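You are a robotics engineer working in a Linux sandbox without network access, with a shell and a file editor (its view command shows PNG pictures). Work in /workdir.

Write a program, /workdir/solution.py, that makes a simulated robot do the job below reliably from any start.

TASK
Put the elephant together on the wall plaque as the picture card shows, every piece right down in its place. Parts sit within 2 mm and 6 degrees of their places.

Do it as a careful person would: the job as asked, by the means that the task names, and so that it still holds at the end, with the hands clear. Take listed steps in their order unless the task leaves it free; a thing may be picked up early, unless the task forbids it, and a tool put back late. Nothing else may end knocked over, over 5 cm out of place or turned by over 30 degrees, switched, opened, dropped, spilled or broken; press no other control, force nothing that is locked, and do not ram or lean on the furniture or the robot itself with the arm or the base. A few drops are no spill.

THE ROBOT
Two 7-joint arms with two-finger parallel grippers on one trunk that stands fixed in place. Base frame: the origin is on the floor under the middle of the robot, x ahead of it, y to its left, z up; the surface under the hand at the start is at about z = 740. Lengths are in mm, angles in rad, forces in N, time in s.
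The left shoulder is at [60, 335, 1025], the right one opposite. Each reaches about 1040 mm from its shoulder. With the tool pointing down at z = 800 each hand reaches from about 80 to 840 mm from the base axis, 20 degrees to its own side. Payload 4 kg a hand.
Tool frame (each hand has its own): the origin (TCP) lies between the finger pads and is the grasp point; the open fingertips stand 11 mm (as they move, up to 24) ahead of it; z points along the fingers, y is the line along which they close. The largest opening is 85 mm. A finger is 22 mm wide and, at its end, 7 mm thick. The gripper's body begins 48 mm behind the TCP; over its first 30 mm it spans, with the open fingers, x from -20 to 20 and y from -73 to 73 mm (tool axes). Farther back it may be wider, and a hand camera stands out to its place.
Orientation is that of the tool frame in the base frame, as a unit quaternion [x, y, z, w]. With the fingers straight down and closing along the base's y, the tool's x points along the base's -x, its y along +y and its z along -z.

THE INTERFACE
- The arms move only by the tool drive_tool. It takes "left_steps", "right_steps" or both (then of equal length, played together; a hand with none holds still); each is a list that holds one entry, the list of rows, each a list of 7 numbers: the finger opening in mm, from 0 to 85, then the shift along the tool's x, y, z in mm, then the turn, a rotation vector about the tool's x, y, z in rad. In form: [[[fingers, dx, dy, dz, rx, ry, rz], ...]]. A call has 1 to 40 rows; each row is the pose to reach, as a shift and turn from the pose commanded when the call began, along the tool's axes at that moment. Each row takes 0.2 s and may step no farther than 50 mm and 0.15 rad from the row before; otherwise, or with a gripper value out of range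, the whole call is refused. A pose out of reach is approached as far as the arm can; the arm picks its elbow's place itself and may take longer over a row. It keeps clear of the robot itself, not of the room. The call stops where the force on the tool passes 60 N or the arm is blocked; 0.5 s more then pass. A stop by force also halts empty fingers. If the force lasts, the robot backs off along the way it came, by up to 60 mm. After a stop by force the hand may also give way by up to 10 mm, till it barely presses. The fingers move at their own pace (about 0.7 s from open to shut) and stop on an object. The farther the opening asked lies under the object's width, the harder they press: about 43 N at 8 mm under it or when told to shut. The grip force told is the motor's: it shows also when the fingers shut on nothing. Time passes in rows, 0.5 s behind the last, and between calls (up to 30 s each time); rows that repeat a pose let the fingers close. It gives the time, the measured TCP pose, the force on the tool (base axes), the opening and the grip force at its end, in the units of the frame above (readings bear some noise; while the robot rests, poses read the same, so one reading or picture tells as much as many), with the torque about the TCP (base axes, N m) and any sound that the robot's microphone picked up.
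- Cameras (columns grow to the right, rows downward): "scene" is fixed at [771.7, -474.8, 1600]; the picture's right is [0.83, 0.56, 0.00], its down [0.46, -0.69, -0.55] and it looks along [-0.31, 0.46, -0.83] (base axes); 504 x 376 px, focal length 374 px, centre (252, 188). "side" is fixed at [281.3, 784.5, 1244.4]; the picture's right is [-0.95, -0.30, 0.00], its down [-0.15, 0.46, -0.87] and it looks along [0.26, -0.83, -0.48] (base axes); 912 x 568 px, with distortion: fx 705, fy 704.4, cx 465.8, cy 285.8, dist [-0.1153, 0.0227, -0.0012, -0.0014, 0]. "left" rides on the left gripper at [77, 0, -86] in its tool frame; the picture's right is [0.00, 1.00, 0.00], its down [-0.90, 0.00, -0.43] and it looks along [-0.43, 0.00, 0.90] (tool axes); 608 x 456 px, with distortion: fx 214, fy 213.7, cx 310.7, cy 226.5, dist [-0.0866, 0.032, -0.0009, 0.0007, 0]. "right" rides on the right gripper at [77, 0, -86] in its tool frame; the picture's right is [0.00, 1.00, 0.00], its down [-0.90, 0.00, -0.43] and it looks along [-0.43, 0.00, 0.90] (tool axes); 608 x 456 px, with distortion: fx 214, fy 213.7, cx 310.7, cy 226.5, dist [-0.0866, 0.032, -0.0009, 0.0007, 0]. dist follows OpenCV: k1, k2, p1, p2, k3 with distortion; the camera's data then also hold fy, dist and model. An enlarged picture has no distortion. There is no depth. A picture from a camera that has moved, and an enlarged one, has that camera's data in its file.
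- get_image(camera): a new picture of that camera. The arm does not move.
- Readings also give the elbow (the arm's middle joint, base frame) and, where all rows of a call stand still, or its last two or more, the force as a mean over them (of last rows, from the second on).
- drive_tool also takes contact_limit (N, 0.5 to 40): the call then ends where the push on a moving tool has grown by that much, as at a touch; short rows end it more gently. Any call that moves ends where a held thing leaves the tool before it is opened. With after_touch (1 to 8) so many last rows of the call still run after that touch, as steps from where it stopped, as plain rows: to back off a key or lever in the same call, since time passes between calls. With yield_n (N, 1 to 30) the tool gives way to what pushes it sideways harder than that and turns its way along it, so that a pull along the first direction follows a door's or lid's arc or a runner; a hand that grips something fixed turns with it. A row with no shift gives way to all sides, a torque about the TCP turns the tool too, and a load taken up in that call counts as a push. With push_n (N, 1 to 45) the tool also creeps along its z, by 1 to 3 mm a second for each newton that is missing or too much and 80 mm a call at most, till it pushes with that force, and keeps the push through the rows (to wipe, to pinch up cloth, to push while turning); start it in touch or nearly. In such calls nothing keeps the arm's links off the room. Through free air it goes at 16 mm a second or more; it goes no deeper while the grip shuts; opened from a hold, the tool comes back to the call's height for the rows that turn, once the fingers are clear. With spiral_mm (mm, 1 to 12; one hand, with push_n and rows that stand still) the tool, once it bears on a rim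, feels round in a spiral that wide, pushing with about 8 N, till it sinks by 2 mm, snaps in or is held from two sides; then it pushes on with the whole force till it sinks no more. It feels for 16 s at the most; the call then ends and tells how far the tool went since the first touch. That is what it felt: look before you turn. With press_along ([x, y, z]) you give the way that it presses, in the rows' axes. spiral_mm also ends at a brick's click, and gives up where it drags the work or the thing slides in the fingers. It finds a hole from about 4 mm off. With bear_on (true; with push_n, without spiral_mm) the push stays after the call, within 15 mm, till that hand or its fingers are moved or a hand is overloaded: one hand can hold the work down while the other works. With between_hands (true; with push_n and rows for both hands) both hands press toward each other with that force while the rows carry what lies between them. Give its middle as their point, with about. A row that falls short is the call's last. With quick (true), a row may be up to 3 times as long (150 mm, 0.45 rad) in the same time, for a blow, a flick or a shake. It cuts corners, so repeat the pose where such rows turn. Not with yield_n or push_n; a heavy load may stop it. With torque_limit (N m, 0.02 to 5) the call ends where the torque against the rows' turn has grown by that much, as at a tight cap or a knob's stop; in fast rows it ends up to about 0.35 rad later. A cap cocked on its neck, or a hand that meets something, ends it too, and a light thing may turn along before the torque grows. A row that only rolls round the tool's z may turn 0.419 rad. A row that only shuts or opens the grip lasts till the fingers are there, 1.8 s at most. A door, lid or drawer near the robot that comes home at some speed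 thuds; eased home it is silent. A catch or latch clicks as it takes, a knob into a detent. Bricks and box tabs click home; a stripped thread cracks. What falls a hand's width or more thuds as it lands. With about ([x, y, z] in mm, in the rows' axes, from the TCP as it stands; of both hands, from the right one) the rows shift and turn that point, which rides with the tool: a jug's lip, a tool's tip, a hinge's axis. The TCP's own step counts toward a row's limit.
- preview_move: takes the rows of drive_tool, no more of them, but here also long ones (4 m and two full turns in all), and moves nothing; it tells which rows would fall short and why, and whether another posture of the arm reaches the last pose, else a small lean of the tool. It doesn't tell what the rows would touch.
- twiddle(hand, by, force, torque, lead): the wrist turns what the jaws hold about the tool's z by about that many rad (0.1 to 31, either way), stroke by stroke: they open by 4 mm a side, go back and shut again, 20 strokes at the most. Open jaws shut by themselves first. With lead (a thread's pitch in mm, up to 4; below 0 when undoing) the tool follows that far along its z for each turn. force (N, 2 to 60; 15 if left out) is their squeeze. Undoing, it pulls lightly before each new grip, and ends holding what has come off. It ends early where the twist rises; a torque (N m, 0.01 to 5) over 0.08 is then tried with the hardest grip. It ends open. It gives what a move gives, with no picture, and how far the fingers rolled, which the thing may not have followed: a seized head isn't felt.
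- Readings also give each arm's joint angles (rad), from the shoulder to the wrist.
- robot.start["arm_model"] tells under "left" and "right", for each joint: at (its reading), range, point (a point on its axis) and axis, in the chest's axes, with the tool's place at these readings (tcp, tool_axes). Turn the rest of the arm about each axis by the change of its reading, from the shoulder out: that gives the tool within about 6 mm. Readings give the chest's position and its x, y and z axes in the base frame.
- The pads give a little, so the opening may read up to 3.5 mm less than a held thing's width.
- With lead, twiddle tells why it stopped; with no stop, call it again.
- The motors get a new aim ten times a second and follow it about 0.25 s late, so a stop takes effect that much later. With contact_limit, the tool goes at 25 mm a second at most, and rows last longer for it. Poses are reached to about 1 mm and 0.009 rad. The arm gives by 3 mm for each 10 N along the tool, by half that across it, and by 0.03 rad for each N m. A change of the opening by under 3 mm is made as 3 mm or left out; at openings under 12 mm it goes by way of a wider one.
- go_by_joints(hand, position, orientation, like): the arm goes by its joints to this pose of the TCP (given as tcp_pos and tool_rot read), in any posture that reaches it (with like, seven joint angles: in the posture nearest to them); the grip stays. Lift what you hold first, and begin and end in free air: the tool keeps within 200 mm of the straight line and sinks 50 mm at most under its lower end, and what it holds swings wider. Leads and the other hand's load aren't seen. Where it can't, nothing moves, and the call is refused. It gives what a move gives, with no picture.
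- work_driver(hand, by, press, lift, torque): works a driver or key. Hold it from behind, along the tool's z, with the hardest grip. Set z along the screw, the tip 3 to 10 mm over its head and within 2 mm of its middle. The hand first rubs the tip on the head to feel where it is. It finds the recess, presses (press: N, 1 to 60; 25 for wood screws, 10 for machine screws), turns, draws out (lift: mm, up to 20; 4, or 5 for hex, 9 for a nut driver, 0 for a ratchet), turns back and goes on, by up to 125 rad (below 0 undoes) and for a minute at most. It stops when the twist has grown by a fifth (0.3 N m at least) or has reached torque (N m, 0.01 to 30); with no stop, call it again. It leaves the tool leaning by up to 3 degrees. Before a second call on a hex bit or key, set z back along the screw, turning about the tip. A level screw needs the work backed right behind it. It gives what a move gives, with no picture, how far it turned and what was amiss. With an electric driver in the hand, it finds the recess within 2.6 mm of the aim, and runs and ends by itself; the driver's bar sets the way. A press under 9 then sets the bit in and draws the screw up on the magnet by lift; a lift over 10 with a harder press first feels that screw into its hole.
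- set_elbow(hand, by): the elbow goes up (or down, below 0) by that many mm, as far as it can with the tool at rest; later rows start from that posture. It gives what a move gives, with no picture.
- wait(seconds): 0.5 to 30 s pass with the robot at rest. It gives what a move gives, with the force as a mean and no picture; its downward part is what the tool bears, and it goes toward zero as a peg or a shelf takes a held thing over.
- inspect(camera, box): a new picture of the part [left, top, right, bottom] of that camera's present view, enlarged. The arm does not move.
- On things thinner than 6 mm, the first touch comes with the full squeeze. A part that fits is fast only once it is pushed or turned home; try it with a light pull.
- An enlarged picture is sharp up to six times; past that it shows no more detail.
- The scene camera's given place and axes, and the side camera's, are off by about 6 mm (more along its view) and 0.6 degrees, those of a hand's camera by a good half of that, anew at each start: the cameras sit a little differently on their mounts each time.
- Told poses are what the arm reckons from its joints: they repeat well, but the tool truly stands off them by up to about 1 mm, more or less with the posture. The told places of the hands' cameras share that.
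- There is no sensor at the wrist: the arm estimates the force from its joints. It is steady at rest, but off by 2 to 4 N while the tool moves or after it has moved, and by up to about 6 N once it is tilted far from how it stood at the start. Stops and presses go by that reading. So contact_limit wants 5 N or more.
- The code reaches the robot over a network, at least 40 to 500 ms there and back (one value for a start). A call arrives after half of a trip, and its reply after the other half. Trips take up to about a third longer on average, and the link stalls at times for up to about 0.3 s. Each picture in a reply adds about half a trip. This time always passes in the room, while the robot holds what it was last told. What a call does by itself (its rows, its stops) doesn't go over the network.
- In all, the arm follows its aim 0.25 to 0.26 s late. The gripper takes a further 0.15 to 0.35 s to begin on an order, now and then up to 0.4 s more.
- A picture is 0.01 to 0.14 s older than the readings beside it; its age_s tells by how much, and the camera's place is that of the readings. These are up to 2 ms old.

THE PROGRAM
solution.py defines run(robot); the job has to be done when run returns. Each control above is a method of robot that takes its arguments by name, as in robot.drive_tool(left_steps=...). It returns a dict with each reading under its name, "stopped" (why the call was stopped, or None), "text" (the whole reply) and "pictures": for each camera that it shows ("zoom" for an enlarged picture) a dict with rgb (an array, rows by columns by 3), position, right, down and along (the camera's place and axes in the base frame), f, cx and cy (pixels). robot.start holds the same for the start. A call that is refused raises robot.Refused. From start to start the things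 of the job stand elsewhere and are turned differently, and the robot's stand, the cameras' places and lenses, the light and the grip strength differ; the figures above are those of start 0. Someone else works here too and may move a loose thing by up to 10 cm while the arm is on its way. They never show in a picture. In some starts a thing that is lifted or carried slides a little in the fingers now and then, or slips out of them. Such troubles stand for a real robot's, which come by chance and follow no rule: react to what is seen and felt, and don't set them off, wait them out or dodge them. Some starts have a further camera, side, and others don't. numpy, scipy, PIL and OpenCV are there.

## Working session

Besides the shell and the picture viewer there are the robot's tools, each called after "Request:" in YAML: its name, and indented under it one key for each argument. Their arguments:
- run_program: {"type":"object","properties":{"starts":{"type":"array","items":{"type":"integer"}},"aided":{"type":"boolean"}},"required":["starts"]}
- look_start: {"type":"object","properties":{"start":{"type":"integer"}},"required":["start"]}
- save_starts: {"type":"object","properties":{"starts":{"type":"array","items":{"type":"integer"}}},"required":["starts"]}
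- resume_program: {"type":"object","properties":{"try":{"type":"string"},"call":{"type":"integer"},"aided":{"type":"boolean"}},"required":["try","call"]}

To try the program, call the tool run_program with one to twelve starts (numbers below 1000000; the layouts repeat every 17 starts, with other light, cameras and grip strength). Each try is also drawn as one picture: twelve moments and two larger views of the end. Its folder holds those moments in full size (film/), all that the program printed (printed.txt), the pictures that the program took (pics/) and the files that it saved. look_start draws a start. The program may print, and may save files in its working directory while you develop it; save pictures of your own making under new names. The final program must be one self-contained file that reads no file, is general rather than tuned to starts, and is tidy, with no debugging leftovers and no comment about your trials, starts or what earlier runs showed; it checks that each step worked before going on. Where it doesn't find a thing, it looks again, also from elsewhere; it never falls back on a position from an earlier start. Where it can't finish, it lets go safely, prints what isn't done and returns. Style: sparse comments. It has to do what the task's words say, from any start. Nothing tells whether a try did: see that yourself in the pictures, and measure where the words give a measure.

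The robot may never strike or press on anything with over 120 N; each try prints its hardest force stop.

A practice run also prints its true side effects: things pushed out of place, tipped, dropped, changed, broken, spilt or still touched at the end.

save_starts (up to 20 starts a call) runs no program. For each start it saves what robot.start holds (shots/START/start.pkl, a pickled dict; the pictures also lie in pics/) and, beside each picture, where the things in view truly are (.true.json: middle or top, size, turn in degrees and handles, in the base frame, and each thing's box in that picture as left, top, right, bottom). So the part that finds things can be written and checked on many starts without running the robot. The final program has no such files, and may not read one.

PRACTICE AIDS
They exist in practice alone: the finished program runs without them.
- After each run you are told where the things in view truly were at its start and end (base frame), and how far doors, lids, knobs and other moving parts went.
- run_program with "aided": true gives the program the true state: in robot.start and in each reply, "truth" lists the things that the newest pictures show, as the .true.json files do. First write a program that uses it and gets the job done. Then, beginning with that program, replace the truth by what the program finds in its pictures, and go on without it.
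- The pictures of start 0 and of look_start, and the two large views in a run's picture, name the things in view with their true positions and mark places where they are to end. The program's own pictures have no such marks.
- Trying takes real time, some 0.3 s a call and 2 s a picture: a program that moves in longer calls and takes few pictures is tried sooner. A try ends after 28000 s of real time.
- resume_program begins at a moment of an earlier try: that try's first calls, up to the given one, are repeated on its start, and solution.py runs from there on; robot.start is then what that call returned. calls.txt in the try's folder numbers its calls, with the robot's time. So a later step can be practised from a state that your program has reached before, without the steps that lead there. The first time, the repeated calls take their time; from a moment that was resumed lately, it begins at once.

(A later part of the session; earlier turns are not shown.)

Request:
run_program:
  starts: [1]

```text
start 1: the program ran to its end; ended at 535 s after 380 calls; force stops 0; side effects: none; picture: runs/008_start1/film.png
truly, at the start (base frame, mm): body piece middle [489.0, 318.0, 762.0], turned 108.0 degrees; head piece middle [523.0, -143.0, 762.0], turned 11.0 degrees; trunk piece middle [499.0, -290.0, 756.0], turned -80.0 degrees; front leg piece middle [610.0, 336.0, 756.0], turned -10.0 degrees; hind leg piece middle [658.0, -164.0, 756.0], turned -148.0 degrees; tail piece middle [667.0, 259.0, 756.0], turned -2.0 degrees; ear piece middle [744.0, 300.0, 753.0], turned -171.0 degrees; saddle cloth piece middle [621.0, -284.0, 753.0], turned -34.0 degrees; mirror boss middle [728.0, -195.0, 757.0], turned -54.0 degrees; wall plaque middle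 [590.0, 40.0, 754.0], turned -90.0 degrees; cream project board middle [640.0, 40.0, 744.0], turned -90.0 degrees
truly, at the end (base frame, mm): body piece middle [610.0, 22.0, 768.0], turned -89.0 degrees; head piece middle [622.0, 93.0, 768.0], turned -89.0 degrees; trunk piece middle [622.0, 134.0, 762.0], turned -89.0 degrees; front leg piece middle [555.0, 54.0, 762.0], turned -89.0 degrees; hind leg piece middle [557.0, -18.0, 762.0], turned -89.0 degrees; tail piece middle [598.0, -43.0, 762.0], turned -90.0 degrees; ear piece middle [619.0, 77.0, 776.0], turned -89.0 degrees; saddle cloth piece middle [612.0, 18.0, 776.0], turned -89.0 degrees; mirror boss middle [728.0, -195.0, 757.0], turned -54.0 degrees
ye [ 624.   42. 1057.] call 362
   cand saddle cloth []
 spot_pieces saddle cloth: - cpu 0.0
  c363 t509.2 right move<travel n12  at [ 519.8 -366.3  916.2] miss [ 0.1  0.9 -1.6] [-0.2  0.2 -0. ] w1.6 j7 1.8 o85/85.3 F[-1.0, -0.7, 0.5]
   pic126 right f 381 eye [ 528. -306. 1016.] call 364
   cand saddle cloth []
 spot_pieces saddle cloth: - cpu 0.0
  c365 t512.1 right move<travel n6  at [ 719.1 -366.4  917. ] miss [-0.6 -0.3 -0.8] [ 0.1 -0.   0. ] w1.6 j7 1.6 o85/85.3 F[-1.0, 0.0, -0.4]
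   pic127 right f 380 eye [ 727. -306. 1017.] call 366
   cand saddle cloth []
 spot_pieces saddle cloth: - cpu 0.0
  c367 t514.2 right move<travel n6  at [ 728.8 -166.4  918.7] miss [ 0.2 -0.4  0.9] [ 0.1 -0.3  0. ] w1.9 j7 1.3 o85/85.3 F[-0.3, -1.0, -0.4]
   pic128 right f 383 eye [ 737. -106. 1018.] call 368
   cand saddle cloth []
 spot_pieces saddle cloth: - cpu 0.0
  c369 t517.7 right move<travel n9  at [ 449.1 -167.7  917. ] miss [ 0.5 -0.1 -0.8] [0.1 0.1 0. ] w2.1 j7 1.3 o85/85.3 F[0.3, 0.0, 0.5]
   pic129 right f 381 eye [ 457. -107. 1017.] call 370
   cand saddle cloth []
 spot_pieces saddle cloth: - cpu 0.0
  c371 t521.2 right move<travel n9  at [ 399.3 -379.4  998.2] miss [-0.8  0.6 -1.5] [-0.3  0.3  0. ] w0.9 j7 2.3 o85/85.3 F[0.2, -0.2, 1.1]
  c372 t523.8 left move<travel n6  at [501.7 228.7 918.4] miss [-0.7  0.2  0.6] [0.1 0.1 0.1] w0.9 j7 2.2 o85/85.3 F[1.7, 0.9, 1.7]
   pic130 left f 375 eye [ 457.  191. 1014.] call 373
   cand saddle cloth []
 spot_pieces saddle cloth: - cpu 0.0
  c374 t526.5 left move<travel n9  at [742.2 249.3 919. ] miss [0.1 0.1 1.2] [ 0.1 -0.  -0.4] w1.6 j7 1.6 o85/85.3 F[0.5, 0.6, 0.1]
   pic131 left f 365 eye [ 738.  190. 1014.] call 375
   cand saddle cloth []
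 spot_pieces saddle cloth: - cpu 0.0
  c376 t529.4 left move<travel n6  at [717.1 447.2 918.2] miss [ 1.6 -0.6  0.4] [ 0.3 -0.1  0.3] w1.5 j7 1.6 o85/85.3 F[0.2, 1.4, 0.4]
   pic132 left f 373 eye [ 727.  389. 1013.] call 377
   cand saddle cloth []
 spot_pieces saddle cloth: - cpu 0.0
  c378 t532.3 left move<travel n6  at [515.7 447.3 916.8] miss [-0.   0.5 -1. ] [-0.2  0.   0.1] w1.4 j7 1.8 o85/85.3 F[1.3, 1.2, 0.1]
   pic133 left f 370 eye [ 527.  390. 1012.] call 379
   cand saddle cloth []
 spot_pieces saddle cloth: - cpu 0.0
saddle cloth: cannot be found
  c380 t535.0 left move<travel n9  at [ 400.2  381.  1000.7] miss [0.1 1.  1. ] [-0.1  0.1 -0.1] w0.9 j7 2.2 o85/85.3 F[1.5, -0.1, -0.1]
Not in place: ear, saddle cloth, mirror boss
calls 380 pics 133 cpu 16.752717435
```

View /workdir/runs/008_start1/film.png

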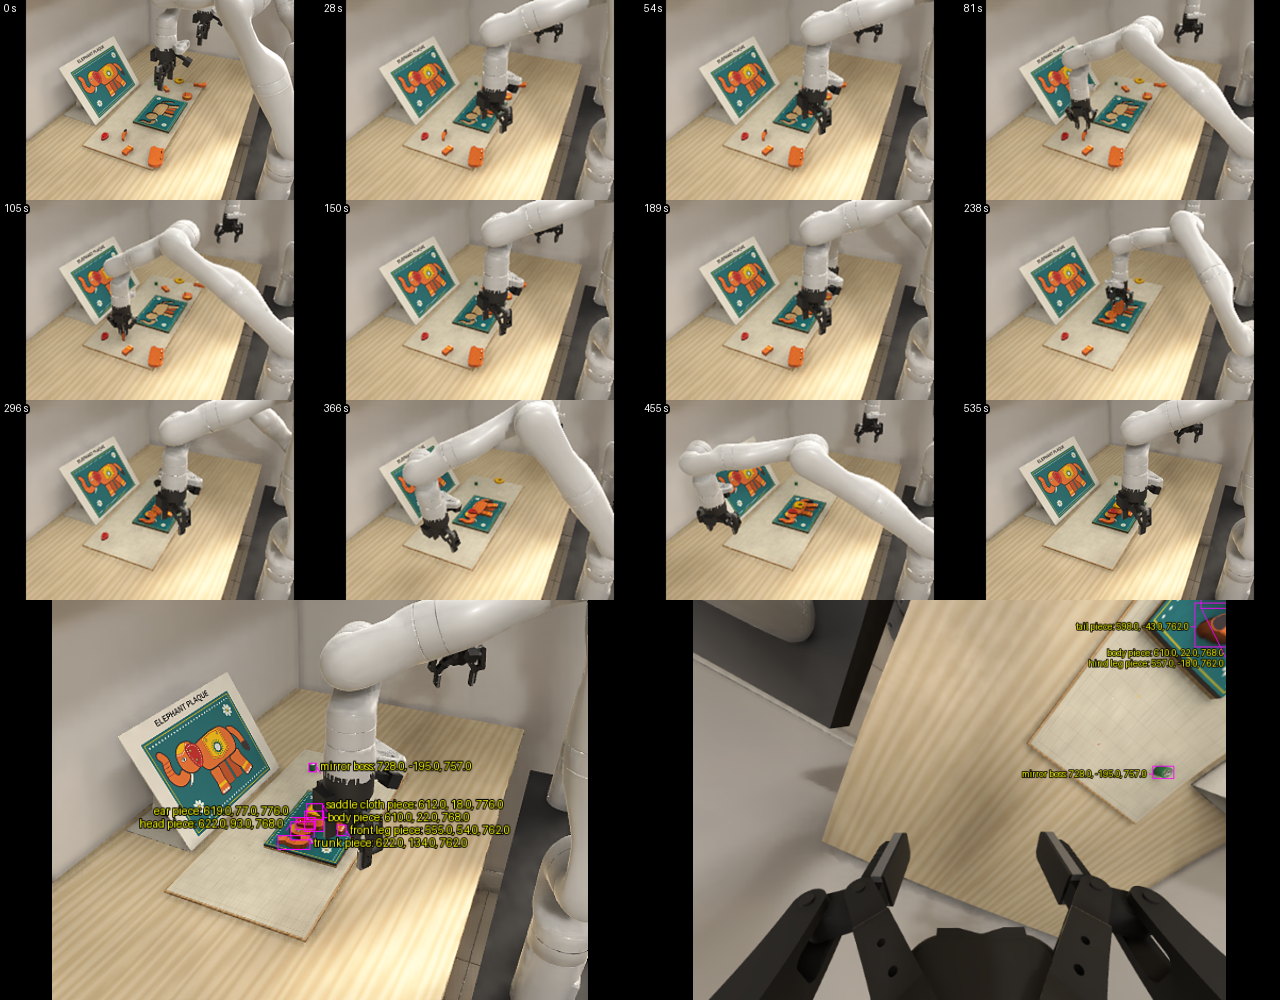

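```bash
cd /workdir && ls runs/008_start1 | grep -v -e fit -e view | head; grep -n -v -e "^  c[0-9]" -e "^   pic" -e "cand" -e preview runs/008_start1/printed.txt | cut -c1-230 | head -130
```

```text
calls.txt
film
film.png
pics
printed.txt
solution.py
4:   fit1 spot_plaque plaque pics [1] share 0.05 -> [587.8  36.9 747.9] yaw 93.6 tilt 0.6 d [  1.83   2.98 -12.06] [ 0.48 -0.27  3.42]
5:   fit2 spot_plaque plaque pics [1] share 0.97 -> [590.2  37.7 763.1] yaw -89.9 tilt 0.7 d [-2.58 -0.59  3.13] [-0.65 -0.27 -0.04]
8:   fit3 calibrate plaque pics [2] share 0.99 -> [588.7  38.2 764. ] yaw -89.9 tilt 0.3 d [-0.53 -1.46  0.85] [-0.27 -0.02  0.03]
11:   fit4 calibrate plaque pics [3] share 0.99 -> [589.  39. 765.] yaw -89.9 tilt 0.3 d [-1.35 -1.24  1.89] [-0.27  0.15  0.04]
14:   fit5 calibrate plaque pics [4] share 0.99 -> [591.3  39.4 764.3] yaw -89.9 tilt 0.3 d [-1.69  1.08  1.21] [-0.09 -0.27 -0.02]
17:   fit6 calibrate plaque pics [5] share 0.99 -> [591.5  41.4 764.4] yaw -89.9 tilt 0.4 d [-3.74  1.33  1.3 ] [ 0.37 -0.15  0.02]
22: calibrate left mount [ 76.56   1.84 -81.41] [-0.25 -0.1  -0.26] offset [0. 0. 0.] plaque [590.   40.1 759.7] yaw -89.7 tilt 0.0 cpu 0.4
27:   fit7 calibrate plaque pics [6] share 0.98 -> [593.9  44.  760.8] yaw -89.6 tilt 0.2 d [-3.84  3.88  1.06] [-0.16 -0.18  0.08]
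30:   fit8 calibrate plaque pics [7] share 0.99 -> [591.6  44.7 759.6] yaw -89.6 tilt 0.2 d [-4.6   1.59 -0.1 ] [-0.06 -0.18  0.09]
33:   fit9 calibrate plaque pics [8] share 0.99 -> [594.9  37.6 759.6] yaw -89.6 tilt 0.1 d [ 2.58  4.9  -0.09] [-0.05  0.11  0.11]
36:   fit10 calibrate plaque pics [9] share 0.99 -> [588.8  36.6 761.3] yaw -89.6 tilt 0.4 d [ 3.56 -1.27  1.59] [0.28 0.25 0.12]
41: calibrate right mount [ 79.59  -4.83 -85.7 ] [-0.16  0.    0.62] offset [-0.   -0.   -0.31] plaque [590.   40.1 759.7] yaw -89.7 tilt 0.0 cpu 0.4
54:   fit11 resting_pose body pics [10] share 0.91 -> [489.7 319.5 747.8] yaw 108.2 tilt 0.6 d [-0.05  0.36  0.11] [ 0.53 -0.28  0.23]
55:   fit12 resting_pose body pics [10] share 0.91 -> [489.9 319.4 748.2] yaw 108.4 tilt 0.0 d [-0.07 -0.12  0.35] [ 0.   -0.    0.17]
56:   fit13 resting_pose front leg pics [10] share 0.87 -> [609.3 334.8 749.6] yaw -9.6 tilt 3.0 d [-1.7  -0.28  1.9 ] [-0.14  3.03  2.37]
57:   fit14 resting_pose front leg pics [10] share 0.84 -> [609.8 334.9 748.6] yaw -10.1 tilt 0.0 d [ 0.08  0.16 -0.95] [-0.    0.   -0.43]
58:   fit15 resting_pose tail pics [10] share 0.99 -> [671.  260.3 748.7] yaw -1.7 tilt 1.6 d [-0.84  0.95  0.95] [ 1.   -1.23 -1.73]
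59:   fit16 resting_pose tail pics [10] share 0.93 -> [670.8 260.1 748.2] yaw -2.0 tilt 0.0 d [ 0.02 -0.11 -0.48] [ 0.   -0.   -0.26]
60:   fit17 resting_pose ear pics [10] share 0.92 -> [746.2 298.4 746.4] yaw -173.2 tilt 9.0 d [-0.08 -0.76 -1.33] [ 5.76 -6.9  -4.88]
61: spot_pieces tail: [671.  260.3 748.7] yaw -1.7 tilt 1.6; trunk: -; head: -; body: [489.9 319.4 748.2] yaw 108.4 tilt 0.0; front leg: [609.8 334.9 748.6] yaw -10.1 tilt 0.0; hind leg: -; ear: [746.2 298.4 746.4] yaw -173.2 tilt
70:   fit18 resting_pose trunk pics [11] share 0.87 -> [ 490.2 -286.6  744.8] yaw -80.7 tilt 0.9 d [ 0.46 -1.17 -2.9 ] [-0.81 -0.49 -2.67]
71:   fit19 resting_pose trunk pics [11] share 0.88 -> [ 490.6 -286.3  745.5] yaw -80.6 tilt 0.0 d [-0.14  0.29  0.72] [-0.   -0.    0.07]
72:   fit20 resting_pose head pics [11] share 0.81 -> [ 523.9 -142.3  747.2] yaw 10.1 tilt 3.2 d [-0.6  -0.09 -0.55] [ 2.55  1.91 -1.91]
73:   fit21 resting_pose head pics [11] share 0.80 -> [ 524.3 -142.7  747.6] yaw 11.6 tilt 0.0 d [ 0.05 -0.06  0.46] [0.   0.   1.48]
74:   fit22 resting_pose hind leg pics [11] share 0.95 -> [ 658.5 -163.9  747.5] yaw -148.6 tilt 4.5 d [-1.35 -0.68 -0.17] [-3.13  3.19  1.54]
75:   fit23 resting_pose hind leg pics [11] share 0.88 -> [ 658.3 -164.9  746.9] yaw -148.6 tilt 0.0 d [ 0.21  0.32 -0.61] [-0.    0.   -0.09]
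76:   fit24 resting_pose saddle cloth pics [11] share 1.00 -> [ 622.8 -283.6  745.5] yaw -34.4 tilt 3.6 d [ 0.63 -1.24 -2.17] [ 3.61 -0.23 -4.44]
77:   fit25 resting_pose saddle cloth pics [11] share 1.00 -> [ 622.7 -284.   744.4] yaw -34.6 tilt 0.0 d [ 0.12 -0.15 -1.09] [ 0.    0.   -0.13]
78:   fit26 resting_pose mirror boss pics [11] share 0.93 -> [ 731.5 -194.9  749.8] yaw -3.1 tilt 10.0 d [2.4  0.57 2.1 ] [ 1.54 -9.84 -2.98]
79: spot_pieces trunk: [ 490.6 -286.3  745.5] yaw -80.6 tilt 0.0; head: [ 524.3 -142.7  747.6] yaw 11.6 tilt 0.0; hind leg: [ 658.5 -163.9  747.5] yaw -148.6 tilt 4.5; saddle cloth: [ 622.7 -284.   744.4] yaw -34.6 tilt 0.0; mirro
80: plan tail left cost 1.7 gcost 0 w 13.6 open 36 pitch 0 target [594. -51. 786.] cpu 0.0
84:   fit27 resting_pose tail pics [12] share 1.00 -> [671.1 260.2 748.4] yaw -1.4 tilt 0.8 d [ 0.1  -0.08 -0.27] [-0.29  1.    0.29]
85:   fit28 resting_pose tail pics [12] share 1.00 -> [671.  260.  748.5] yaw -1.4 tilt 0.0 d [-0.02 -0.08  0.16] [ 0. -0. -0.]
86: plan tail left cost 1.6 gcost 0 w 13.6 open 36 pitch 0 target [594. -51. 786.] cpu 0.0
90:   fit29 resting_pose tail pics [12, 13] share 0.06 -> [669.2 260.1 746.9] yaw -1.2 tilt 1.4 d [-1.84  0.01 -1.68] [0.67 1.22 0.23]
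91:   fit30 resting_pose tail pics [12, 13] share 0.01 -> [669.6 259.2 748.2] yaw -1.3 tilt 0.0 d [ 0.3  -0.76  1.36] [ 0.    0.   -0.09]
92:tail: it is not where it was; looking again
98:   fit31 resting_pose tail pics [14] share 0.93 -> [669.7 261.1 747.6] yaw -1.0 tilt 5.8 d [-1.3   0.4  -0.12] [ 4.88  3.18 -1.09]
99:   fit32 resting_pose tail pics [14] share 0.98 -> [670.1 259.9 747.4] yaw -2.2 tilt 0.0 d [-0.04 -0.45 -0.14] [ 0.    0.   -1.08]
100: spot_pieces tail: [670.1 259.9 747.4] yaw -2.2 tilt 0.0 cpu 0.2
101: plan tail left cost 1.6 gcost 0 w 13.6 open 36 pitch 0 target [594. -51. 786.] cpu 0.0
104:   fit33 resting_pose tail pics [15] share 0.99 -> [670.5 260.3 748.1] yaw -1.4 tilt 1.7 d [0.35 0.33 0.69] [1.6  0.69 0.76]
105:   fit34 resting_pose tail pics [15] share 1.00 -> [670.6 259.9 748.5] yaw -1.5 tilt 0.0 d [ 0.05 -0.16  0.45] [ 0.   -0.   -0.06]
106: plan tail left cost 1.6 gcost 0 w 13.6 open 36 pitch 0 target [594. -51. 786.] cpu 0.0
110:   fit35 resting_pose tail pics [15, 16] share 0.11 -> [669.8 259.9 747.4] yaw -1.2 tilt 1.0 d [-0.84 -0.   -1.11] [0.56 0.81 0.28]
111:   fit36 resting_pose tail pics [15, 16] share 0.08 -> [670.  259.7 747.8] yaw -1.3 tilt 0.0 d [ 0.08 -0.14  0.34] [ 0.    0.   -0.13]
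112:tail: it is not where it was; looking again
118:   fit37 resting_pose tail pics [17] share 0.93 -> [669.5 259.9 747.5] yaw -1.3 tilt 3.1 d [-1.43  3.28 -0.23] [2.21 2.19 4.7 ]
119:   fit38 resting_pose tail pics [17] share 0.92 -> [669.9 259.3 748.5] yaw -1.5 tilt 0.0 d [ 0.11 -0.27  1.01] [-0.    0.   -0.24]
120: spot_pieces tail: [669.9 259.3 748.5] yaw -1.5 tilt 0.0 cpu 0.2
121: plan tail left cost 1.6 gcost 0 w 13.6 open 36 pitch 0 target [594. -51. 786.] cpu 0.0
124:   fit39 resting_pose tail pics [18] share 1.00 -> [670.7 259.8 748.3] yaw -1.4 tilt 0.8 d [ 0.76  0.61 -0.21] [ 0.7  -0.3   0.16]
125:   fit40 resting_pose tail pics [18] share 1.00 -> [670.6 259.7 748.4] yaw -1.4 tilt 0.0 d [-0.05 -0.07  0.12] [ 0.   -0.   -0.06]
126: plan tail left cost 1.6 gcost 0 w 13.6 open 36 pitch 0 target [594. -51. 786.] cpu 0.0
130:   fit41 resting_pose tail pics [18, 19] share 0.15 -> [669.8 259.8 748.2] yaw -1.3 tilt 0.5 d [-0.73  0.13 -0.19] [0.33 0.31 0.13]
131:   fit42 resting_pose tail pics [18, 19] share 0.15 -> [669.9 259.7 748.3] yaw -1.4 tilt 0.0 d [ 0.02 -0.05  0.13] [ 0.    0.   -0.06]
132:tail: it is not where it was; looking again
138:   fit43 resting_pose tail pics [20] share 0.92 -> [669.9 260.6 747.1] yaw -1.1 tilt 4.5 d [-1.59  0.65 -0.58] [ 3.59  2.75 -1.2 ]
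139:   fit44 resting_pose tail pics [20] share 0.98 -> [670.2 259.7 746.9] yaw -2.4 tilt 0.0 d [-0.04 -0.32 -0.21] [ 0.    0.   -1.15]
140: spot_pieces tail: [670.2 259.7 746.9] yaw -2.4 tilt 0.0 cpu 0.2
141: plan tail left cost 1.6 gcost 0 w 13.6 open 36 pitch 0 target [594. -51. 786.] cpu 0.0
144:   fit45 resting_pose tail pics [21] share 1.00 -> [670.3 259.4 747.9] yaw -1.4 tilt 0.8 d [ 0.15 -0.33  0.99] [ 0.83 -0.03  0.96]
145:   fit46 resting_pose tail pics [21] share 1.00 -> [670.3 259.2 748.1] yaw -1.4 tilt 0.0 d [-0.01 -0.08  0.22] [ 0.   -0.   -0.01]
146: plan tail left cost 1.6 gcost 0 w 13.6 open 36 pitch 0 target [594. -51. 786.] cpu 0.0
150:   fit47 resting_pose tail pics [21, 22] share 0.85 -> [670.1 259.3 748.5] yaw -1.3 tilt 0.3 d [-0.22  0.09  0.41] [0.06 0.33 0.11]
151:   fit48 resting_pose tail pics [21, 22] share 0.82 -> [670.2 259.2 748.6] yaw -1.3 tilt 0.0 d [ 0.04 -0.03  0.06] [ 0.    0.   -0.04]
157:   fit49 see_grip tail pics [23] share 0.85 -> [669.4 258.9 791.5] yaw -0.0 tilt 0.4 d [-0.41  0.01 -0.57] [ 0.4  -0.15  1.3 ]
158:   fit50 see_grip tail pics [23] share 0.85 -> [669.4 259.1 791.3] yaw -0.1 tilt 0.5 d [-0.41  0.13 -0.78] [ 0.43 -0.14  1.22]
161:   fit51 track_plaque plaque pics [24] share 0.94 -> [589.9  40.3 760. ] yaw -89.6 tilt 0.0 d [-0.16 -0.09  0.32] [ 0.02 -0.04  0.04]
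163:   fit52 see_grip tail pics [25] share 0.84 -> [595.1 -48.5 793. ] yaw -89.8 tilt 0.3 d [ 0.12 -0.14  0.1 ] [-0.12 -0.03 -0.25]
164:   fit53 see_grip tail pics [25] share 0.84 -> [594.9 -48.6 793.2] yaw -89.8 tilt 0.1 d [ 0.16 -0.31  0.33] [-0.26 -0.17 -0.26]
167:   fit54 see_grip tail pics [26] share 0.86 -> [592.7 -49.4 764.1] yaw -89.8 tilt 0.3 d [-0.07 -0.01  0.07] [ 0.02  0.01 -0.16]
168:   fit55 see_grip tail pics [26] share 0.86 -> [592.6 -49.4 764.2] yaw -89.8 tilt 0.3 d [-0.07 -0.1   0.24] [ 0.03  0.02 -0.09]
176:   fit56 see_grip tail pics [27] share 0.56 -> [594.9 -48.8 770.5] yaw -90.6 tilt 0.2 d [0.11 0.32 0.09] [ 0.06  0.07 -0.92]
177:   fit57 see_grip tail pics [27] share 0.85 -> [595.4 -48.3 771. ] yaw -89.7 tilt 4.3 d [-0.46  0.76  0.62] [ 4.01  2.08 -0.  ]
180:   fit58 see_grip tail pics [28] share 0.85 -> [593.7 -49.3 764.7] yaw -89.3 tilt 0.4 d [ 0.02  0.03 -0.05] [0.02 0.01 0.08]
181:   fit59 see_grip tail pics [28] share 0.85 -> [593.8 -49.3 764.6] yaw -89.3 tilt 0.4 d [ 0.01  0.09 -0.19] [0.02 0.06 0.05]
191:   fit60 track_plaque plaque pics [30] share 1.00 -> [593.6  42.9 760.8] yaw -88.7 tilt 0.1 d [-2.57  3.7   1.14] [ 0.05 -0.01  0.98]
192:   fit61 resting_pose tail pics [30, 29] share 0.91 -> [598.7 -44.3 754.3] yaw -89.9 tilt 5.9 d [-1.82 -0.25 -0.56] [-2.2   5.48 -1.14]
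193:   fit62 resting_pose tail pics [30, 29] share 0.89 -> [599.4 -45.6 754.3] yaw -89.5 tilt 0.0 d [0.5  0.3  0.09] [0.   0.   0.27]
194: check_seat tail seated True rel [-0.51  0.35 -0.  ] [-0.05  0.01 -0.88] cpu 0.2
195: plan trunk right cost 4.0 gcost 3 w 16.4 open 38 pitch 17 target [621. 147. 789.] cpu 0.0
201:   fit63 resting_pose trunk pics [31] share 0.97 -> [ 491.9 -286.8  747.2] yaw -80.5 tilt 0.8 d [0.69 1.19 1.64] [ 0.24 -0.81  0.14]
202:   fit64 resting_pose trunk pics [31] share 0.97 -> [ 491.8 -286.6  747.2] yaw -80.5 tilt 0.0 d [-0.09 -0.    0.04] [ 0.   -0.   -0.03]
203: plan trunk right cost 4.0 gcost 3 w 16.4 open 38 pitch 17 target [621. 147. 789.] cpu 0.0
207:   fit65 resting_pose trunk pics [31, 32] share 0.69 -> [ 491.8 -285.9  747.8] yaw -80.1 tilt 2.9 d [-0.71  0.11  0.63] [0.99 2.69 0.35]
208:   fit66 resting_pose trunk pics [31, 32] share 0.84 -> [ 491.9 -286.3  747.7] yaw -80.3 tilt 0.0 d [ 0.07  0.18 -0.13] [ 0.   -0.   -0.13]
214:   fit67 see_grip trunk pics [33] share 0.95 -> [ 491.5 -286.4  793. ] yaw -80.5 tilt 1.2 d [ 0.35 -0.06  0.12] [-0.17 -1.1  -0.19]
215:   fit68 see_grip trunk pics [33] share 0.95 -> [ 491.4 -286.4  792.7] yaw -80.6 tilt 1.4 d [ 0.35 -0.16 -0.17] [-0.01 -1.31 -0.31]
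218:   fit69 track_plaque plaque pics [34] share 0.90 -> [594.6  42.1 758.6] yaw -89.1 tilt 0.0 d [ 0.79  1.01 -1.09] [ 0.02  0.02 -0.44]
220:   fit70 see_grip trunk pics [35] share 0.90 -> [613.4 139.5 790.6] yaw -88.5 tilt 0.2 d [-0.07 -0.01  0.17] [-0.02  0.06 -0.17]
221:   fit71 see_grip trunk pics [35] share 0.90 -> [613.5 139.4 791.1] yaw -88.4 tilt 0.5 d [-0.    0.12  0.68] [ 0.28  0.37 -0.04]
224:   fit72 see_grip trunk pics [36] share 0.88 -> [616.1 137.7 762.7] yaw -89.0 tilt 0.1 d [0.13 0.06 0.05] [ 0.03 -0.06  0.2 ]
225:   fit73 see_grip trunk pics [36] share 0.87 -> [616.2 137.7 762.9] yaw -88.9 tilt 0.4 d [0.13 0.15 0.26] [0.29 0.14 0.24]
235:   fit74 track_plaque plaque pics [38] share 0.99 -> [594.6  42.6 759.5] yaw -89.1 tilt 0.0 d [-0.46 -0.06 -0.2 ] [-0.01  0.01 -0.04]
236:   fit75 resting_pose trunk pics [38, 37] share 1.00 -> [616.1 139.  754.1] yaw -88.7 tilt 1.6 d [-0.28  0.24  0.61] [-0.16  1.59  0.47]
237:   fit76 resting_pose trunk pics [38, 37] share 0.99 -> [616.1 138.6 754.1] yaw -88.8 tilt 0.0 d [0.17 0.03 0.02] [ 0.    0.   -0.08]
238: check_seat trunk seated True rel [0.13 0.3  0.  ] [ 0.01 -0.01  0.39] cpu 0.2
239: plan head right cost 1.3 gcost 0 w 54.6 open 77 pitch 0 target [623.  92. 782.] cpu 0.1
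243:   fit77 resting_pose head pics [39] share 1.00 -> [ 523.8 -143.3  747.4] yaw 10.7 tilt 0.3 d [-0.62 -0.48 -0.21] [ 0.26  0.05 -0.88]
244:   fit78 resting_pose head pics [39] share 1.00 -> [ 523.8 -143.3  747.4] yaw 10.7 tilt 0.0 d [ 0.01 -0.03 -0.03] [0.   0.   0.01]
245: plan head right cost 1.3 gcost 0 w 54.8 open 77 pitch 0 target [623.  92. 782.] cpu 0.1
249:   fit79 resting_pose head pics [39, 40] share 0.72 -> [ 524.2 -143.5  747. ] yaw 10.9 tilt 1.3 d [ 0.3  -0.26 -0.37] [-0.87 -0.93  0.16]
250:   fit80 resting_pose head pics [39, 40] share 0.78 -> [ 524.  -143.4  746.8] yaw 10.7 tilt 0.0 d [-0.05  0.04 -0.16] [-0.   -0.   -0.19]
256:   fit81 see_grip head pics [41] share 1.00 -> [ 524.4 -143.4  793.4] yaw 10.4 tilt 0.5 d [0.19 0.19 0.75] [-0.23  0.41 -0.27]
257:   fit82 see_grip head pics [41] share 1.00 -> [ 524.4 -143.4  793.4] yaw 10.4 tilt 0.5 d [0.2  0.2  0.77] [-0.22  0.4  -0.28]
260:   fit83 track_plaque plaque pics [42] share 1.00 -> [594.4  42.8 759.3] yaw -89.1 tilt 0.0 d [-0.27 -0.18 -0.43] [ 0.03 -0.02  0.01]
262:   fit84 see_grip head pics [43] share 0.99 -> [621.8  93.1 793.4] yaw -89.1 tilt 0.1 d [-0.07  0.02  0.13] [-0.09  0.14  0.01]
263:   fit85 see_grip head pics [43] share 0.99 -> [621.8  93.1 793.4] yaw -89.1 tilt 0.1 d [-0.08  0.03  0.14] [-0.08  0.19  0.01]
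266:   fit86 see_grip head pics [44] share 0.87 -> [622.4  91.5 762.5] yaw -89.0 tilt 0.1 d [0.11 0.08 0.05] [ 0.09 -0.1   0.03]
267:   fit87 see_grip head pics [44] share 0.87 -> [622.4  91.5 762.5] yaw -89.0 tilt 0.2 d [0.15 0.11 0.09] [ 0.13 -0.16  0.01]
276:   fit88 track_plaque plaque pics [46] share 1.00 -> [595.1  42.  759.5] yaw -89.1 tilt 0.1 d [ 0.85  0.73 -0.21] [0.01 0.06 0.01]
277:   fit89 resting_pose head pics [46, 45] share 0.98 -> [623.   91.3 754.5] yaw -89.4 tilt 0.6 d [ 0.29 -0.29  0.91] [ 0.56 -0.13 -0.28]
278:   fit90 resting_pose head pics [46, 45] share 0.97 -> [622.8  91.3 754.4] yaw -89.3 tilt 0.0 d [-0.01 -0.06 -0.05] [0.   0.   0.12]
279: check_seat head seated True rel [ 0.27 -0.44  0.  ] [-0.01 -0.06 -0.16] cpu 0.2
280: plan body left cost 1.1 gcost 0 w 58.5 open 80 pitch 0 target [611.  19. 781.] cpu 0.0
285:   fit91 resting_pose body pics [47] share 1.00 -> [490.  319.9 747.8] yaw 108.3 tilt 0.9 d [ 0.37 -0.23 -0.36] [ 0.81  0.41 -0.09]
286:   fit92 resting_pose body pics [47] share 1.00 -> [490.1 319.9 747.8] yaw 108.4 tilt 0.0 d [-0.05 -0.03 -0.03] [0.   0.   0.06]
287: plan body left cost 1.2 gcost 0 w 58.5 open 80 pitch 0 target [611.  19. 781.] cpu 0.0
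291:   fit93 resting_pose body pics [47, 48] share 0.97 -> [489.9 320.  748.1] yaw 108.4 tilt 0.5 d [0.12 0.18 0.32] [ 0.43 -0.16  0.01]
292:   fit94 resting_pose body pics [47, 48] share 0.97 -> [489.9 320.  748.1] yaw 108.4 tilt 0.0 d [0.03 0.   0.04] [ 0.   -0.    0.01]
298:   fit95 see_grip body pics [49] share 1.00 -> [490.4 320.2 792.4] yaw 108.3 tilt 0.7 d [-0.45 -0.51 -0.02] [-0.69  0.08 -0.04]
299:   fit96 see_grip body pics [49] share 1.00 -> [490.4 320.2 792.4] yaw 108.3 tilt 0.7 d [-0.45 -0.52 -0.02] [-0.71  0.08 -0.04]
303:   fit97 track_plaque plaque pics [50] share 0.97 -> [594.2  43.3 759.7] yaw -88.7 tilt 0.1 d [-1.36 -0.92 -0.02] [-0.04 -0.06  0.47]
305:   fit98 see_grip body pics [51] share 0.98 -> [611.1  19.  793.5] yaw -89.1 tilt 0.1 d [-0.16 -0.05  0.26] [ 0.01  0.09 -0.09]
306:   fit99 see_grip body pics [51] share 0.98 -> [611.1  19.  793.6] yaw -89.1 tilt 0.2 d [-0.19 -0.05  0.33] [ 0.05  0.17 -0.09]
309:   fit100 see_grip body pics [52] share 0.97 -> [608.7  21.1 764. ] yaw -88.6 tilt 0.2 d [-0.    0.02  0.16] [ 0.01 -0.1  -0.01]
310:   fit101 see_grip body pics [52] share 0.97 -> [608.7  21.1 764. ] yaw -88.6 tilt 0.2 d [-0.01  0.02  0.18] [ 0.02 -0.1  -0.02]
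318:   fit102 track_plaque plaque pics [54] share 1.00 -> [594.   43.8 760. ] yaw -88.7 tilt 0.1 d [-0.49 -0.2   0.31] [-0.03 -0.05  0.01]
319:   fit103 resting_pose body pics [54, 53] share 0.99 -> [609.3  21.1 754.6] yaw -88.7 tilt 0.7 d [0.46 0.32 0.59] [ 0.68 -0.05 -0.04]
```

```bash
cd /workdir && sed -n '147,236p' runs/008_start1/printed.txt | cut -c1-420
```

```text
   preview every row is in reach
  c67 t99.4 left move<travel n3  at [671.6 260.7 815.5] miss [-0.3  1.  -0.4] [ 0.2 -0.1  0.2] w2.0 j7 1.1 o36/35.6 F[1.6, 1.1, 0.9]
   pic22 left f 794 eye [690. 186. 897.] call 68
   fit47 resting_pose tail pics [21, 22] share 0.85 -> [670.1 259.3 748.5] yaw -1.3 tilt 0.3 d [-0.22  0.09  0.41] [0.06 0.33 0.11]
   fit48 resting_pose tail pics [21, 22] share 0.82 -> [670.2 259.2 748.6] yaw -1.3 tilt 0.0 d [ 0.04 -0.03  0.06] [ 0.    0.   -0.04]
  c69 t100.6 left move<take n1  at [672.  260.9 803.3] miss [0.2 1.2 0.2] [-0.3 -0.  -0.2] w2.0 j7 1.1 o36/35.6 F[1.4, 1.6, 1.7]
  c70 t102.5 left lower<take n6 {'contact_limit': 7.0} at [671.6 259.4 781.2] miss [-0.2 -0.3  0.1] [-0.1 -0.1  0.1] w2.0 j7 1.1 o36/35.6 F[1.6, 1.2, 1.4]
  c71 t104.7 left set_fingers<take n5  at [671.6 259.3 781.5] miss [ 0.  -0.1  0.3] [ 0. -0.  0.] w2.0 j7 1.1 o5/13.3 F[1.5, 1.1, 1.7]
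  c72 t106.0 left move<rise n3  at [671.2 259.  825. ] miss [-0.4 -0.3 -0.6] [ 0.  0. -0.] w2.0 j7 1.1 o5/13.3 F[1.6, 1.5, 1.0]
   pic23 left f 648 eye [690. 185. 906.] call 73
   fit49 see_grip tail pics [23] share 0.85 -> [669.4 258.9 791.5] yaw -0.0 tilt 0.4 d [-0.41  0.01 -0.57] [ 0.4  -0.15  1.3 ]
   fit50 see_grip tail pics [23] share 0.85 -> [669.4 259.1 791.3] yaw -0.1 tilt 0.5 d [-0.41  0.13 -0.78] [ 0.43 -0.14  1.22]
  c74 t109.9 left move<travel n15  at [595.3 -50.4 826.4] miss [1.1 0.4 0.2] [ 0.  -0.4 -0.2] w0.9 j7 2.0 o5/13.3 F[1.6, 1.0, 1.7]
   pic24 left f 344 eye [521. -70. 908.] call 75
   fit51 track_plaque plaque pics [24] share 0.94 -> [589.9  40.3 760. ] yaw -89.6 tilt 0.0 d [-0.16 -0.09  0.32] [ 0.02 -0.04  0.04]
   pic25 left f 653 eye [521. -70. 908.] call 76
   fit52 see_grip tail pics [25] share 0.84 -> [595.1 -48.5 793. ] yaw -89.8 tilt 0.3 d [ 0.12 -0.14  0.1 ] [-0.12 -0.03 -0.25]
   fit53 see_grip tail pics [25] share 0.84 -> [594.9 -48.6 793.2] yaw -89.8 tilt 0.1 d [ 0.16 -0.31  0.33] [-0.26 -0.17 -0.26]
  c77 t111.6 left move<insert n2  at [593.2 -51.1 797.4] miss [-1.  -0.6 -0.1] [0.2 0.2 0. ] w0.9 j7 2.0 o5/13.3 F[1.5, 1.3, 0.2]
   pic26 left f 653 eye [520. -71. 879.] call 78
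   fit54 see_grip tail pics [26] share 0.86 -> [592.7 -49.4 764.1] yaw -89.8 tilt 0.3 d [-0.07 -0.01  0.07] [ 0.02  0.01 -0.16]
   fit55 see_grip tail pics [26] share 0.86 -> [592.6 -49.4 764.2] yaw -89.8 tilt 0.3 d [-0.07 -0.1   0.24] [ 0.03  0.02 -0.09]
  c79 t112.7 left move<insert n1  at [594.6 -50.6 796.4] miss [0.4 0.  0.5] [0.2 0.2 0.2] w0.9 j7 2.0 o5/13.3 F[-0.2, 0.9, 1.0]
  c80 t114.3 left lower<insert n4 {'contact_limit': 7.0} at [593.6 -51.2 791.3] miss [-0.6 -0.6  6.9] [-0.4 -0.5  0.1] w0.9 j7 2.0 o5/13.3 F[0.8, -0.3, 0.1] stopped in row 4 (left hand): the force on the tool changed by as much as was asked; the commanded pose now lies on the row's line, as far along as the tool got
  c81 t116.1 left press<insert n6 {'push_n': 12, 'press_along': [0.005662278667285147, -0.011308562197092087, 0.9999200243126092]} at [593.4 -51.1 789.5] miss [-0.2  0.1 -1.8] [ 0.3  0.2 -0.1] w0.9 j7 2.0 o5/13.3 F[-2.7, 0.1, 9.9]
  c82 t117.0 left move<insert n1  at [594.  -49.8 790.5] miss [ 0.6  1.3 -7. ] [-0.   0.2  0. ] w0.9 j7 2.0 o5/13.3 F[0.8, 0.1, 0.7]
  c83 t117.8 left move<insert n1  at [592.9 -51.6 797.4] miss [-0.5 -0.5 -0.1] [-0.3 -0.4  0.1] w0.9 j7 2.0 o5/13.3 F[0.1, 1.3, 1.3]
  c84 t118.7 left move<insert n1  at [595.2 -50.6 803.7] miss [1.  0.  0.3] [-0.1  0.3  0.1] w0.9 j7 2.0 o5/13.3 F[1.0, 1.5, 0.3]
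   pic27 left f 653 eye [522. -71. 886.] call 85
   fit56 see_grip tail pics [27] share 0.56 -> [594.9 -48.8 770.5] yaw -90.6 tilt 0.2 d [0.11 0.32 0.09] [ 0.06  0.07 -0.92]
   fit57 see_grip tail pics [27] share 0.85 -> [595.4 -48.3 771. ] yaw -89.7 tilt 4.3 d [-0.46  0.76  0.62] [ 4.01  2.08 -0.  ]
  c86 t119.8 left move<insert n1  at [595.5 -50.2 797.5] miss [-0.3 -0.3  0.7] [ 0.4 -0.1 -0.3] w0.9 j7 2.1 o5/13.3 F[-0.1, 0.9, 1.2]
   pic28 left f 639 eye [527. -67. 884.] call 87
   fit58 see_grip tail pics [28] share 0.85 -> [593.7 -49.3 764.7] yaw -89.3 tilt 0.4 d [ 0.02  0.03 -0.05] [0.02 0.01 0.08]
   fit59 see_grip tail pics [28] share 0.85 -> [593.8 -49.3 764.6] yaw -89.3 tilt 0.4 d [ 0.01  0.09 -0.19] [0.02 0.06 0.05]
  c88 t121.1 left move<insert n1  at [595.8 -49.4 794.5] miss [ 0.1  0.4 -0.8] [-0.2  0.2  0.1] w0.9 j7 2.1 o5/13.3 F[0.7, 0.9, 0.5]
  c89 t122.5 left lower<insert n3 {'contact_limit': 7.0} at [595.3 -49.4 791.5] miss [-0.4  0.4  7.7] [-0.2  0.3  0.1] w0.9 j7 2.1 o5/13.3 F[0.4, 1.2, 2.5] stopped in row 3 (left hand): the force on the tool changed by as much as was asked; the commanded pose now lies on the row's line, as far along as the tool got
  c90 t140.0 left press<insert n6 {'push_n': 12, 'press_along': [-0.08590751160655527, 0.007937063566517914, 0.996271500381051], 'spiral_mm': 3} at [600.3 -46.7 786.4] miss [ 5.   2.7 -5.1] [0.1 0.  0.2] w0.9 j7 2.1 o5/13.5 F[-4.8, 1.9, 10.7] the left tool went since the first touch: [4.9, 2.6, -0.7]
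  c91 t142.0 left set_fingers<let_go n3  at [600.2 -46.7 786.5] miss [-0.1  0.   0.1] [ 0. -0. -0.] w0.9 j7 2.1 o20/19.2 F[0.8, 0.1, 1.3]
  c92 t143.1 left move<rise n2  at [600.7 -46.2 812.2] miss [ 0.5  0.5 -5.9] [-0.  -0.5 -0.5] w0.9 j7 2.1 o20/19.2 F[0.9, 1.0, -0.8]
  c93 t143.9 left move<rise n1  at [601.1 -46.7 818.4] miss [0.9 0.  0.3] [ 0.  -0.  -0.1] w0.9 j7 2.1 o20/19.2 F[2.5, 1.0, 1.1]
   pic29 left f 780 eye [534. -63. 906.] call 94
  c95 t146.4 left move<travel n6  at [634.1  -6.2 828.1] miss [-0.1  0.5  0.4] [-0.2  0.2 -0.1] w1.3 j7 1.8 o85/85.3 F[0.8, 0.5, 0.6]
   pic30 left f 401 eye [593. -47. 923.] call 96
   fit60 track_plaque plaque pics [30] share 1.00 -> [593.6  42.9 760.8] yaw -88.7 tilt 0.1 d [-2.57  3.7   1.14] [ 0.05 -0.01  0.98]
   fit61 resting_pose tail pics [30, 29] share 0.91 -> [598.7 -44.3 754.3] yaw -89.9 tilt 5.9 d [-1.82 -0.25 -0.56] [-2.2   5.48 -1.14]
   fit62 resting_pose tail pics [30, 29] share 0.89 -> [599.4 -45.6 754.3] yaw -89.5 tilt 0.0 d [0.5  0.3  0.09] [0.   0.   0.27]
 check_seat tail seated True rel [-0.51  0.35 -0.  ] [-0.05  0.01 -0.88] cpu 0.2
 plan trunk right cost 4.0 gcost 3 w 16.4 open 38 pitch 17 target [621. 147. 789.] cpu 0.0
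  c97 t150.5 left move<travel n15  at [399.1 379.9 997.1] miss [-1.  -0.1 -2.6] [ 0.5  0.  -0.1] w0.9 j7 2.2 o85/85.3 F[1.2, 0.7, 1.3]
  c98 t151.3 left move<travel n1  at [399.7 380.  999.3] miss [-0.4  0.  -0.4] [-0.4  0.   0.1] w0.9 j7 2.2 o85/85.3 F[0.3, 0.9, 0.7]
  c99 t156.0 right move<travel n20  at [ 413.5 -290.1  850.1] miss [ 0.6 -0.1 -0.1] [-0.1 -0.1 -0.1] w3.2 j7 -0.2 o85/85.3 F[-0.6, -1.1, -1.0]
  c100 t156.8 right move<travel n1  at [ 413.6 -285.2  843. ] miss [0.  0.3 0.3] [0.  0.3 0.1] w3.3 j7 -0.3 o85/85.3 F[-1.0, -0.2, 0.8]
   pic31 right f 532 eye [ 493. -281.  929.] call 101
   fit63 resting_pose trunk pics [31] share 0.97 -> [ 491.9 -286.8  747.2] yaw -80.5 tilt 0.8 d [0.69 1.19 1.64] [ 0.24 -0.81  0.14]
   fit64 resting_pose trunk pics [31] share 0.97 -> [ 491.8 -286.6  747.2] yaw -80.5 tilt 0.0 d [-0.09 -0.    0.04] [ 0.   -0.   -0.03]
 plan trunk right cost 4.0 gcost 3 w 16.4 open 38 pitch 17 target [621. 147. 789.] cpu 0.0
   preview every row is in reach
  c103 t159.1 right move<travel n3  at [ 497.3 -277.9  817.9] miss [-0.4  0.4  0.1] [ 0.1 -0.2 -0.1] w3.3 j7 -0.5 o38/39.3 F[-1.4, -0.8, -0.3]
   pic32 right f 828 eye [ 548. -273.  923.] call 104
   fit65 resting_pose trunk pics [31, 32] share 0.69 -> [ 491.8 -285.9  747.8] yaw -80.1 tilt 2.9 d [-0.71  0.11  0.63] [0.99 2.69 0.35]
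   fit66 resting_pose trunk pics [31, 32] share 0.84 -> [ 491.9 -286.3  747.7] yaw -80.3 tilt 0.0 d [ 0.07  0.18 -0.13] [ 0.   -0.   -0.13]
  c105 t160.3 right move<take n1  at [ 498.1 -278.5  804.1] miss [ 0.4 -0.5  0.3] [ 0.  -0.1  0.1] w3.3 j7 -0.5 o38/39.3 F[-1.0, -0.3, 0.8]
  c106 t162.1 right lower<take n6 {'contact_limit': 7.0} at [ 497.9 -278.2  781.2] miss [ 0.2 -0.2 -0.6] [-0.1 -0.2  0.1] w3.3 j7 -0.5 o38/39.3 F[-0.8, 0.6, 1.0]
  c107 t164.4 right set_fingers<take n5  at [ 497.8 -278.2  781.3] miss [-0.1  0.   0.1] [0.3 0.5 0.2] w3.3 j7 -0.5 o7/16.4 F[-1.3, 1.1, 1.0]
  c108 t165.6 right move<rise n3  at [ 497.4 -277.9  826.5] miss [-0.4  0.3  0.2] [-0.1  0.  -0. ] w3.3 j7 -0.5 o7/16.4 F[-0.7, -0.9, -0.3]
   pic33 right f 645 eye [ 547. -274.  932.] call 109
   fit67 see_grip trunk pics [33] share 0.95 -> [ 491.5 -286.4  793. ] yaw -80.5 tilt 1.2 d [ 0.35 -0.06  0.12] [-0.17 -1.1  -0.19]
   fit68 see_grip trunk pics [33] share 0.95 -> [ 491.4 -286.4  792.7] yaw -80.6 tilt 1.4 d [ 0.35 -0.16 -0.17] [-0.01 -1.31 -0.31]
  c110 t169.6 right move<travel n15  at [620.2 146.4 824.1] miss [-0.8  0.3 -2.3] [-0.   0.1 -0.4] w4.1 j7 -1.0 o7/16.4 F[-1.7, 0.8, 0.2]
   pic34 right f 364 eye [670. 141. 930.] call 111
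   fit69 track_plaque plaque pics [34] share 0.90 -> [594.6  42.1 758.6] yaw -89.1 tilt 0.0 d [ 0.79  1.01 -1.09] [ 0.02  0.02 -0.44]
   pic35 right f 645 eye [670. 141. 930.] call 112
   fit70 see_grip trunk pics [35] share 0.90 -> [613.4 139.5 790.6] yaw -88.5 tilt 0.2 d [-0.07 -0.01  0.17] [-0.02  0.06 -0.17]
   fit71 see_grip trunk pics [35] share 0.90 -> [613.5 139.4 791.1] yaw -88.4 tilt 0.5 d [-0.    0.12  0.68] [ 0.28  0.37 -0.04]
  c113 t171.3 right move<insert n2  at [623.  144.6 796.1] miss [ 0.2 -0.5 -0. ] [-0.   0.   0.1] w4.1 j7 -1.0 o7/16.4 F[-1.0, -0.8, 1.0]
   pic36 right f 640 eye [673. 139. 902.] call 114
   fit72 see_grip trunk pics [36] share 0.88 -> [616.1 137.7 762.7] yaw -89.0 tilt 0.1 d [0.13 0.06 0.05] [ 0.03 -0.06  0.2 ]
   fit73 see_grip trunk pics [36] share 0.87 -> [616.2 137.7 762.9] yaw -88.9 tilt 0.4 d [0.13 0.15 0.26] [0.29 0.14 0.24]
  c115 t172.4 right move<insert n1  at [623.4 145.3 795.3] miss [0.6 0.1 0.7] [-0.4 -0.3  0.2] w4.1 j7 -1.0 o7/16.4 F[-0.2, -0.2, 0.4]
  c116 t174.0 right lower<insert n4 {'contact_limit': 7.0} at [623.1 146.  787.3] miss [0.3 0.8 4.2] [ 0.   0.1 -0.3] w4.1 j7 -1.0 o7/16.4 F[-0.8, -1.2, 5.8]
  c117 t175.8 right press<insert n6 {'push_n': 12, 'press_along': [-0.3014950215960901, 0.023874732674614242, 0.9531687935997952]} at [623.1 146.1 787.2] miss [ 0.   0.1 -0.1] [0.2 0.1 0.1] w4.1 j7 -1.0 o7/16.4 F[-2.6, -2.9, 11.7]
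  c118 t177.9 right set_fingers<let_go n3  at [622.9 145.9 787.2] miss [-0.2 -0.2  0. ] [-0. -0. -0.] w4.1 j7 -1.0 o22/22.4 F[-0.3, -0.6, 1.4]
  c119 t179.0 right move<rise n2  at [622.1 145.2 810. ] miss [-0.8 -0.7 -9.6] [-0. -0. -0.] w4.1 j7 -1.0 o22/22.4 F[-1.5, -1.2, 0.0]
  c120 t179.8 right move<rise n1  at [623.2 145.6 819.8] miss [ 0.3 -0.3  0.2] [-0. -0. -0.] w4.1 j7 -1.0 o22/22.4 F[-0.3, -0.2, 0.0]
   pic37 right f 806 eye [673. 140. 926.] call 121
  c122 t181.7 right move<travel n2  at [558.3 147.8 826.6] miss [0.1 0.2 0.3] [ 0.3 -0.2 -0. ] w4.1 j7 -1.0 o85/85.3 F[-0.2, -0.9, -0.4]
   pic38 right f 408 eye [619. 143. 926.] call 123
   fit74 track_plaque plaque pics [38] share 0.99 -> [594.6  42.6 759.5] yaw -89.1 tilt 0.0 d [-0.46 -0.06 -0.2 ] [-0.01  0.01 -0.04]
   fit75 resting_pose trunk pics [38, 37] share 1.00 -> [616.1 139.  754.1] yaw -88.7 tilt 1.6 d [-0.28  0.24  0.61] [-0.16  1.59  0.47]
```

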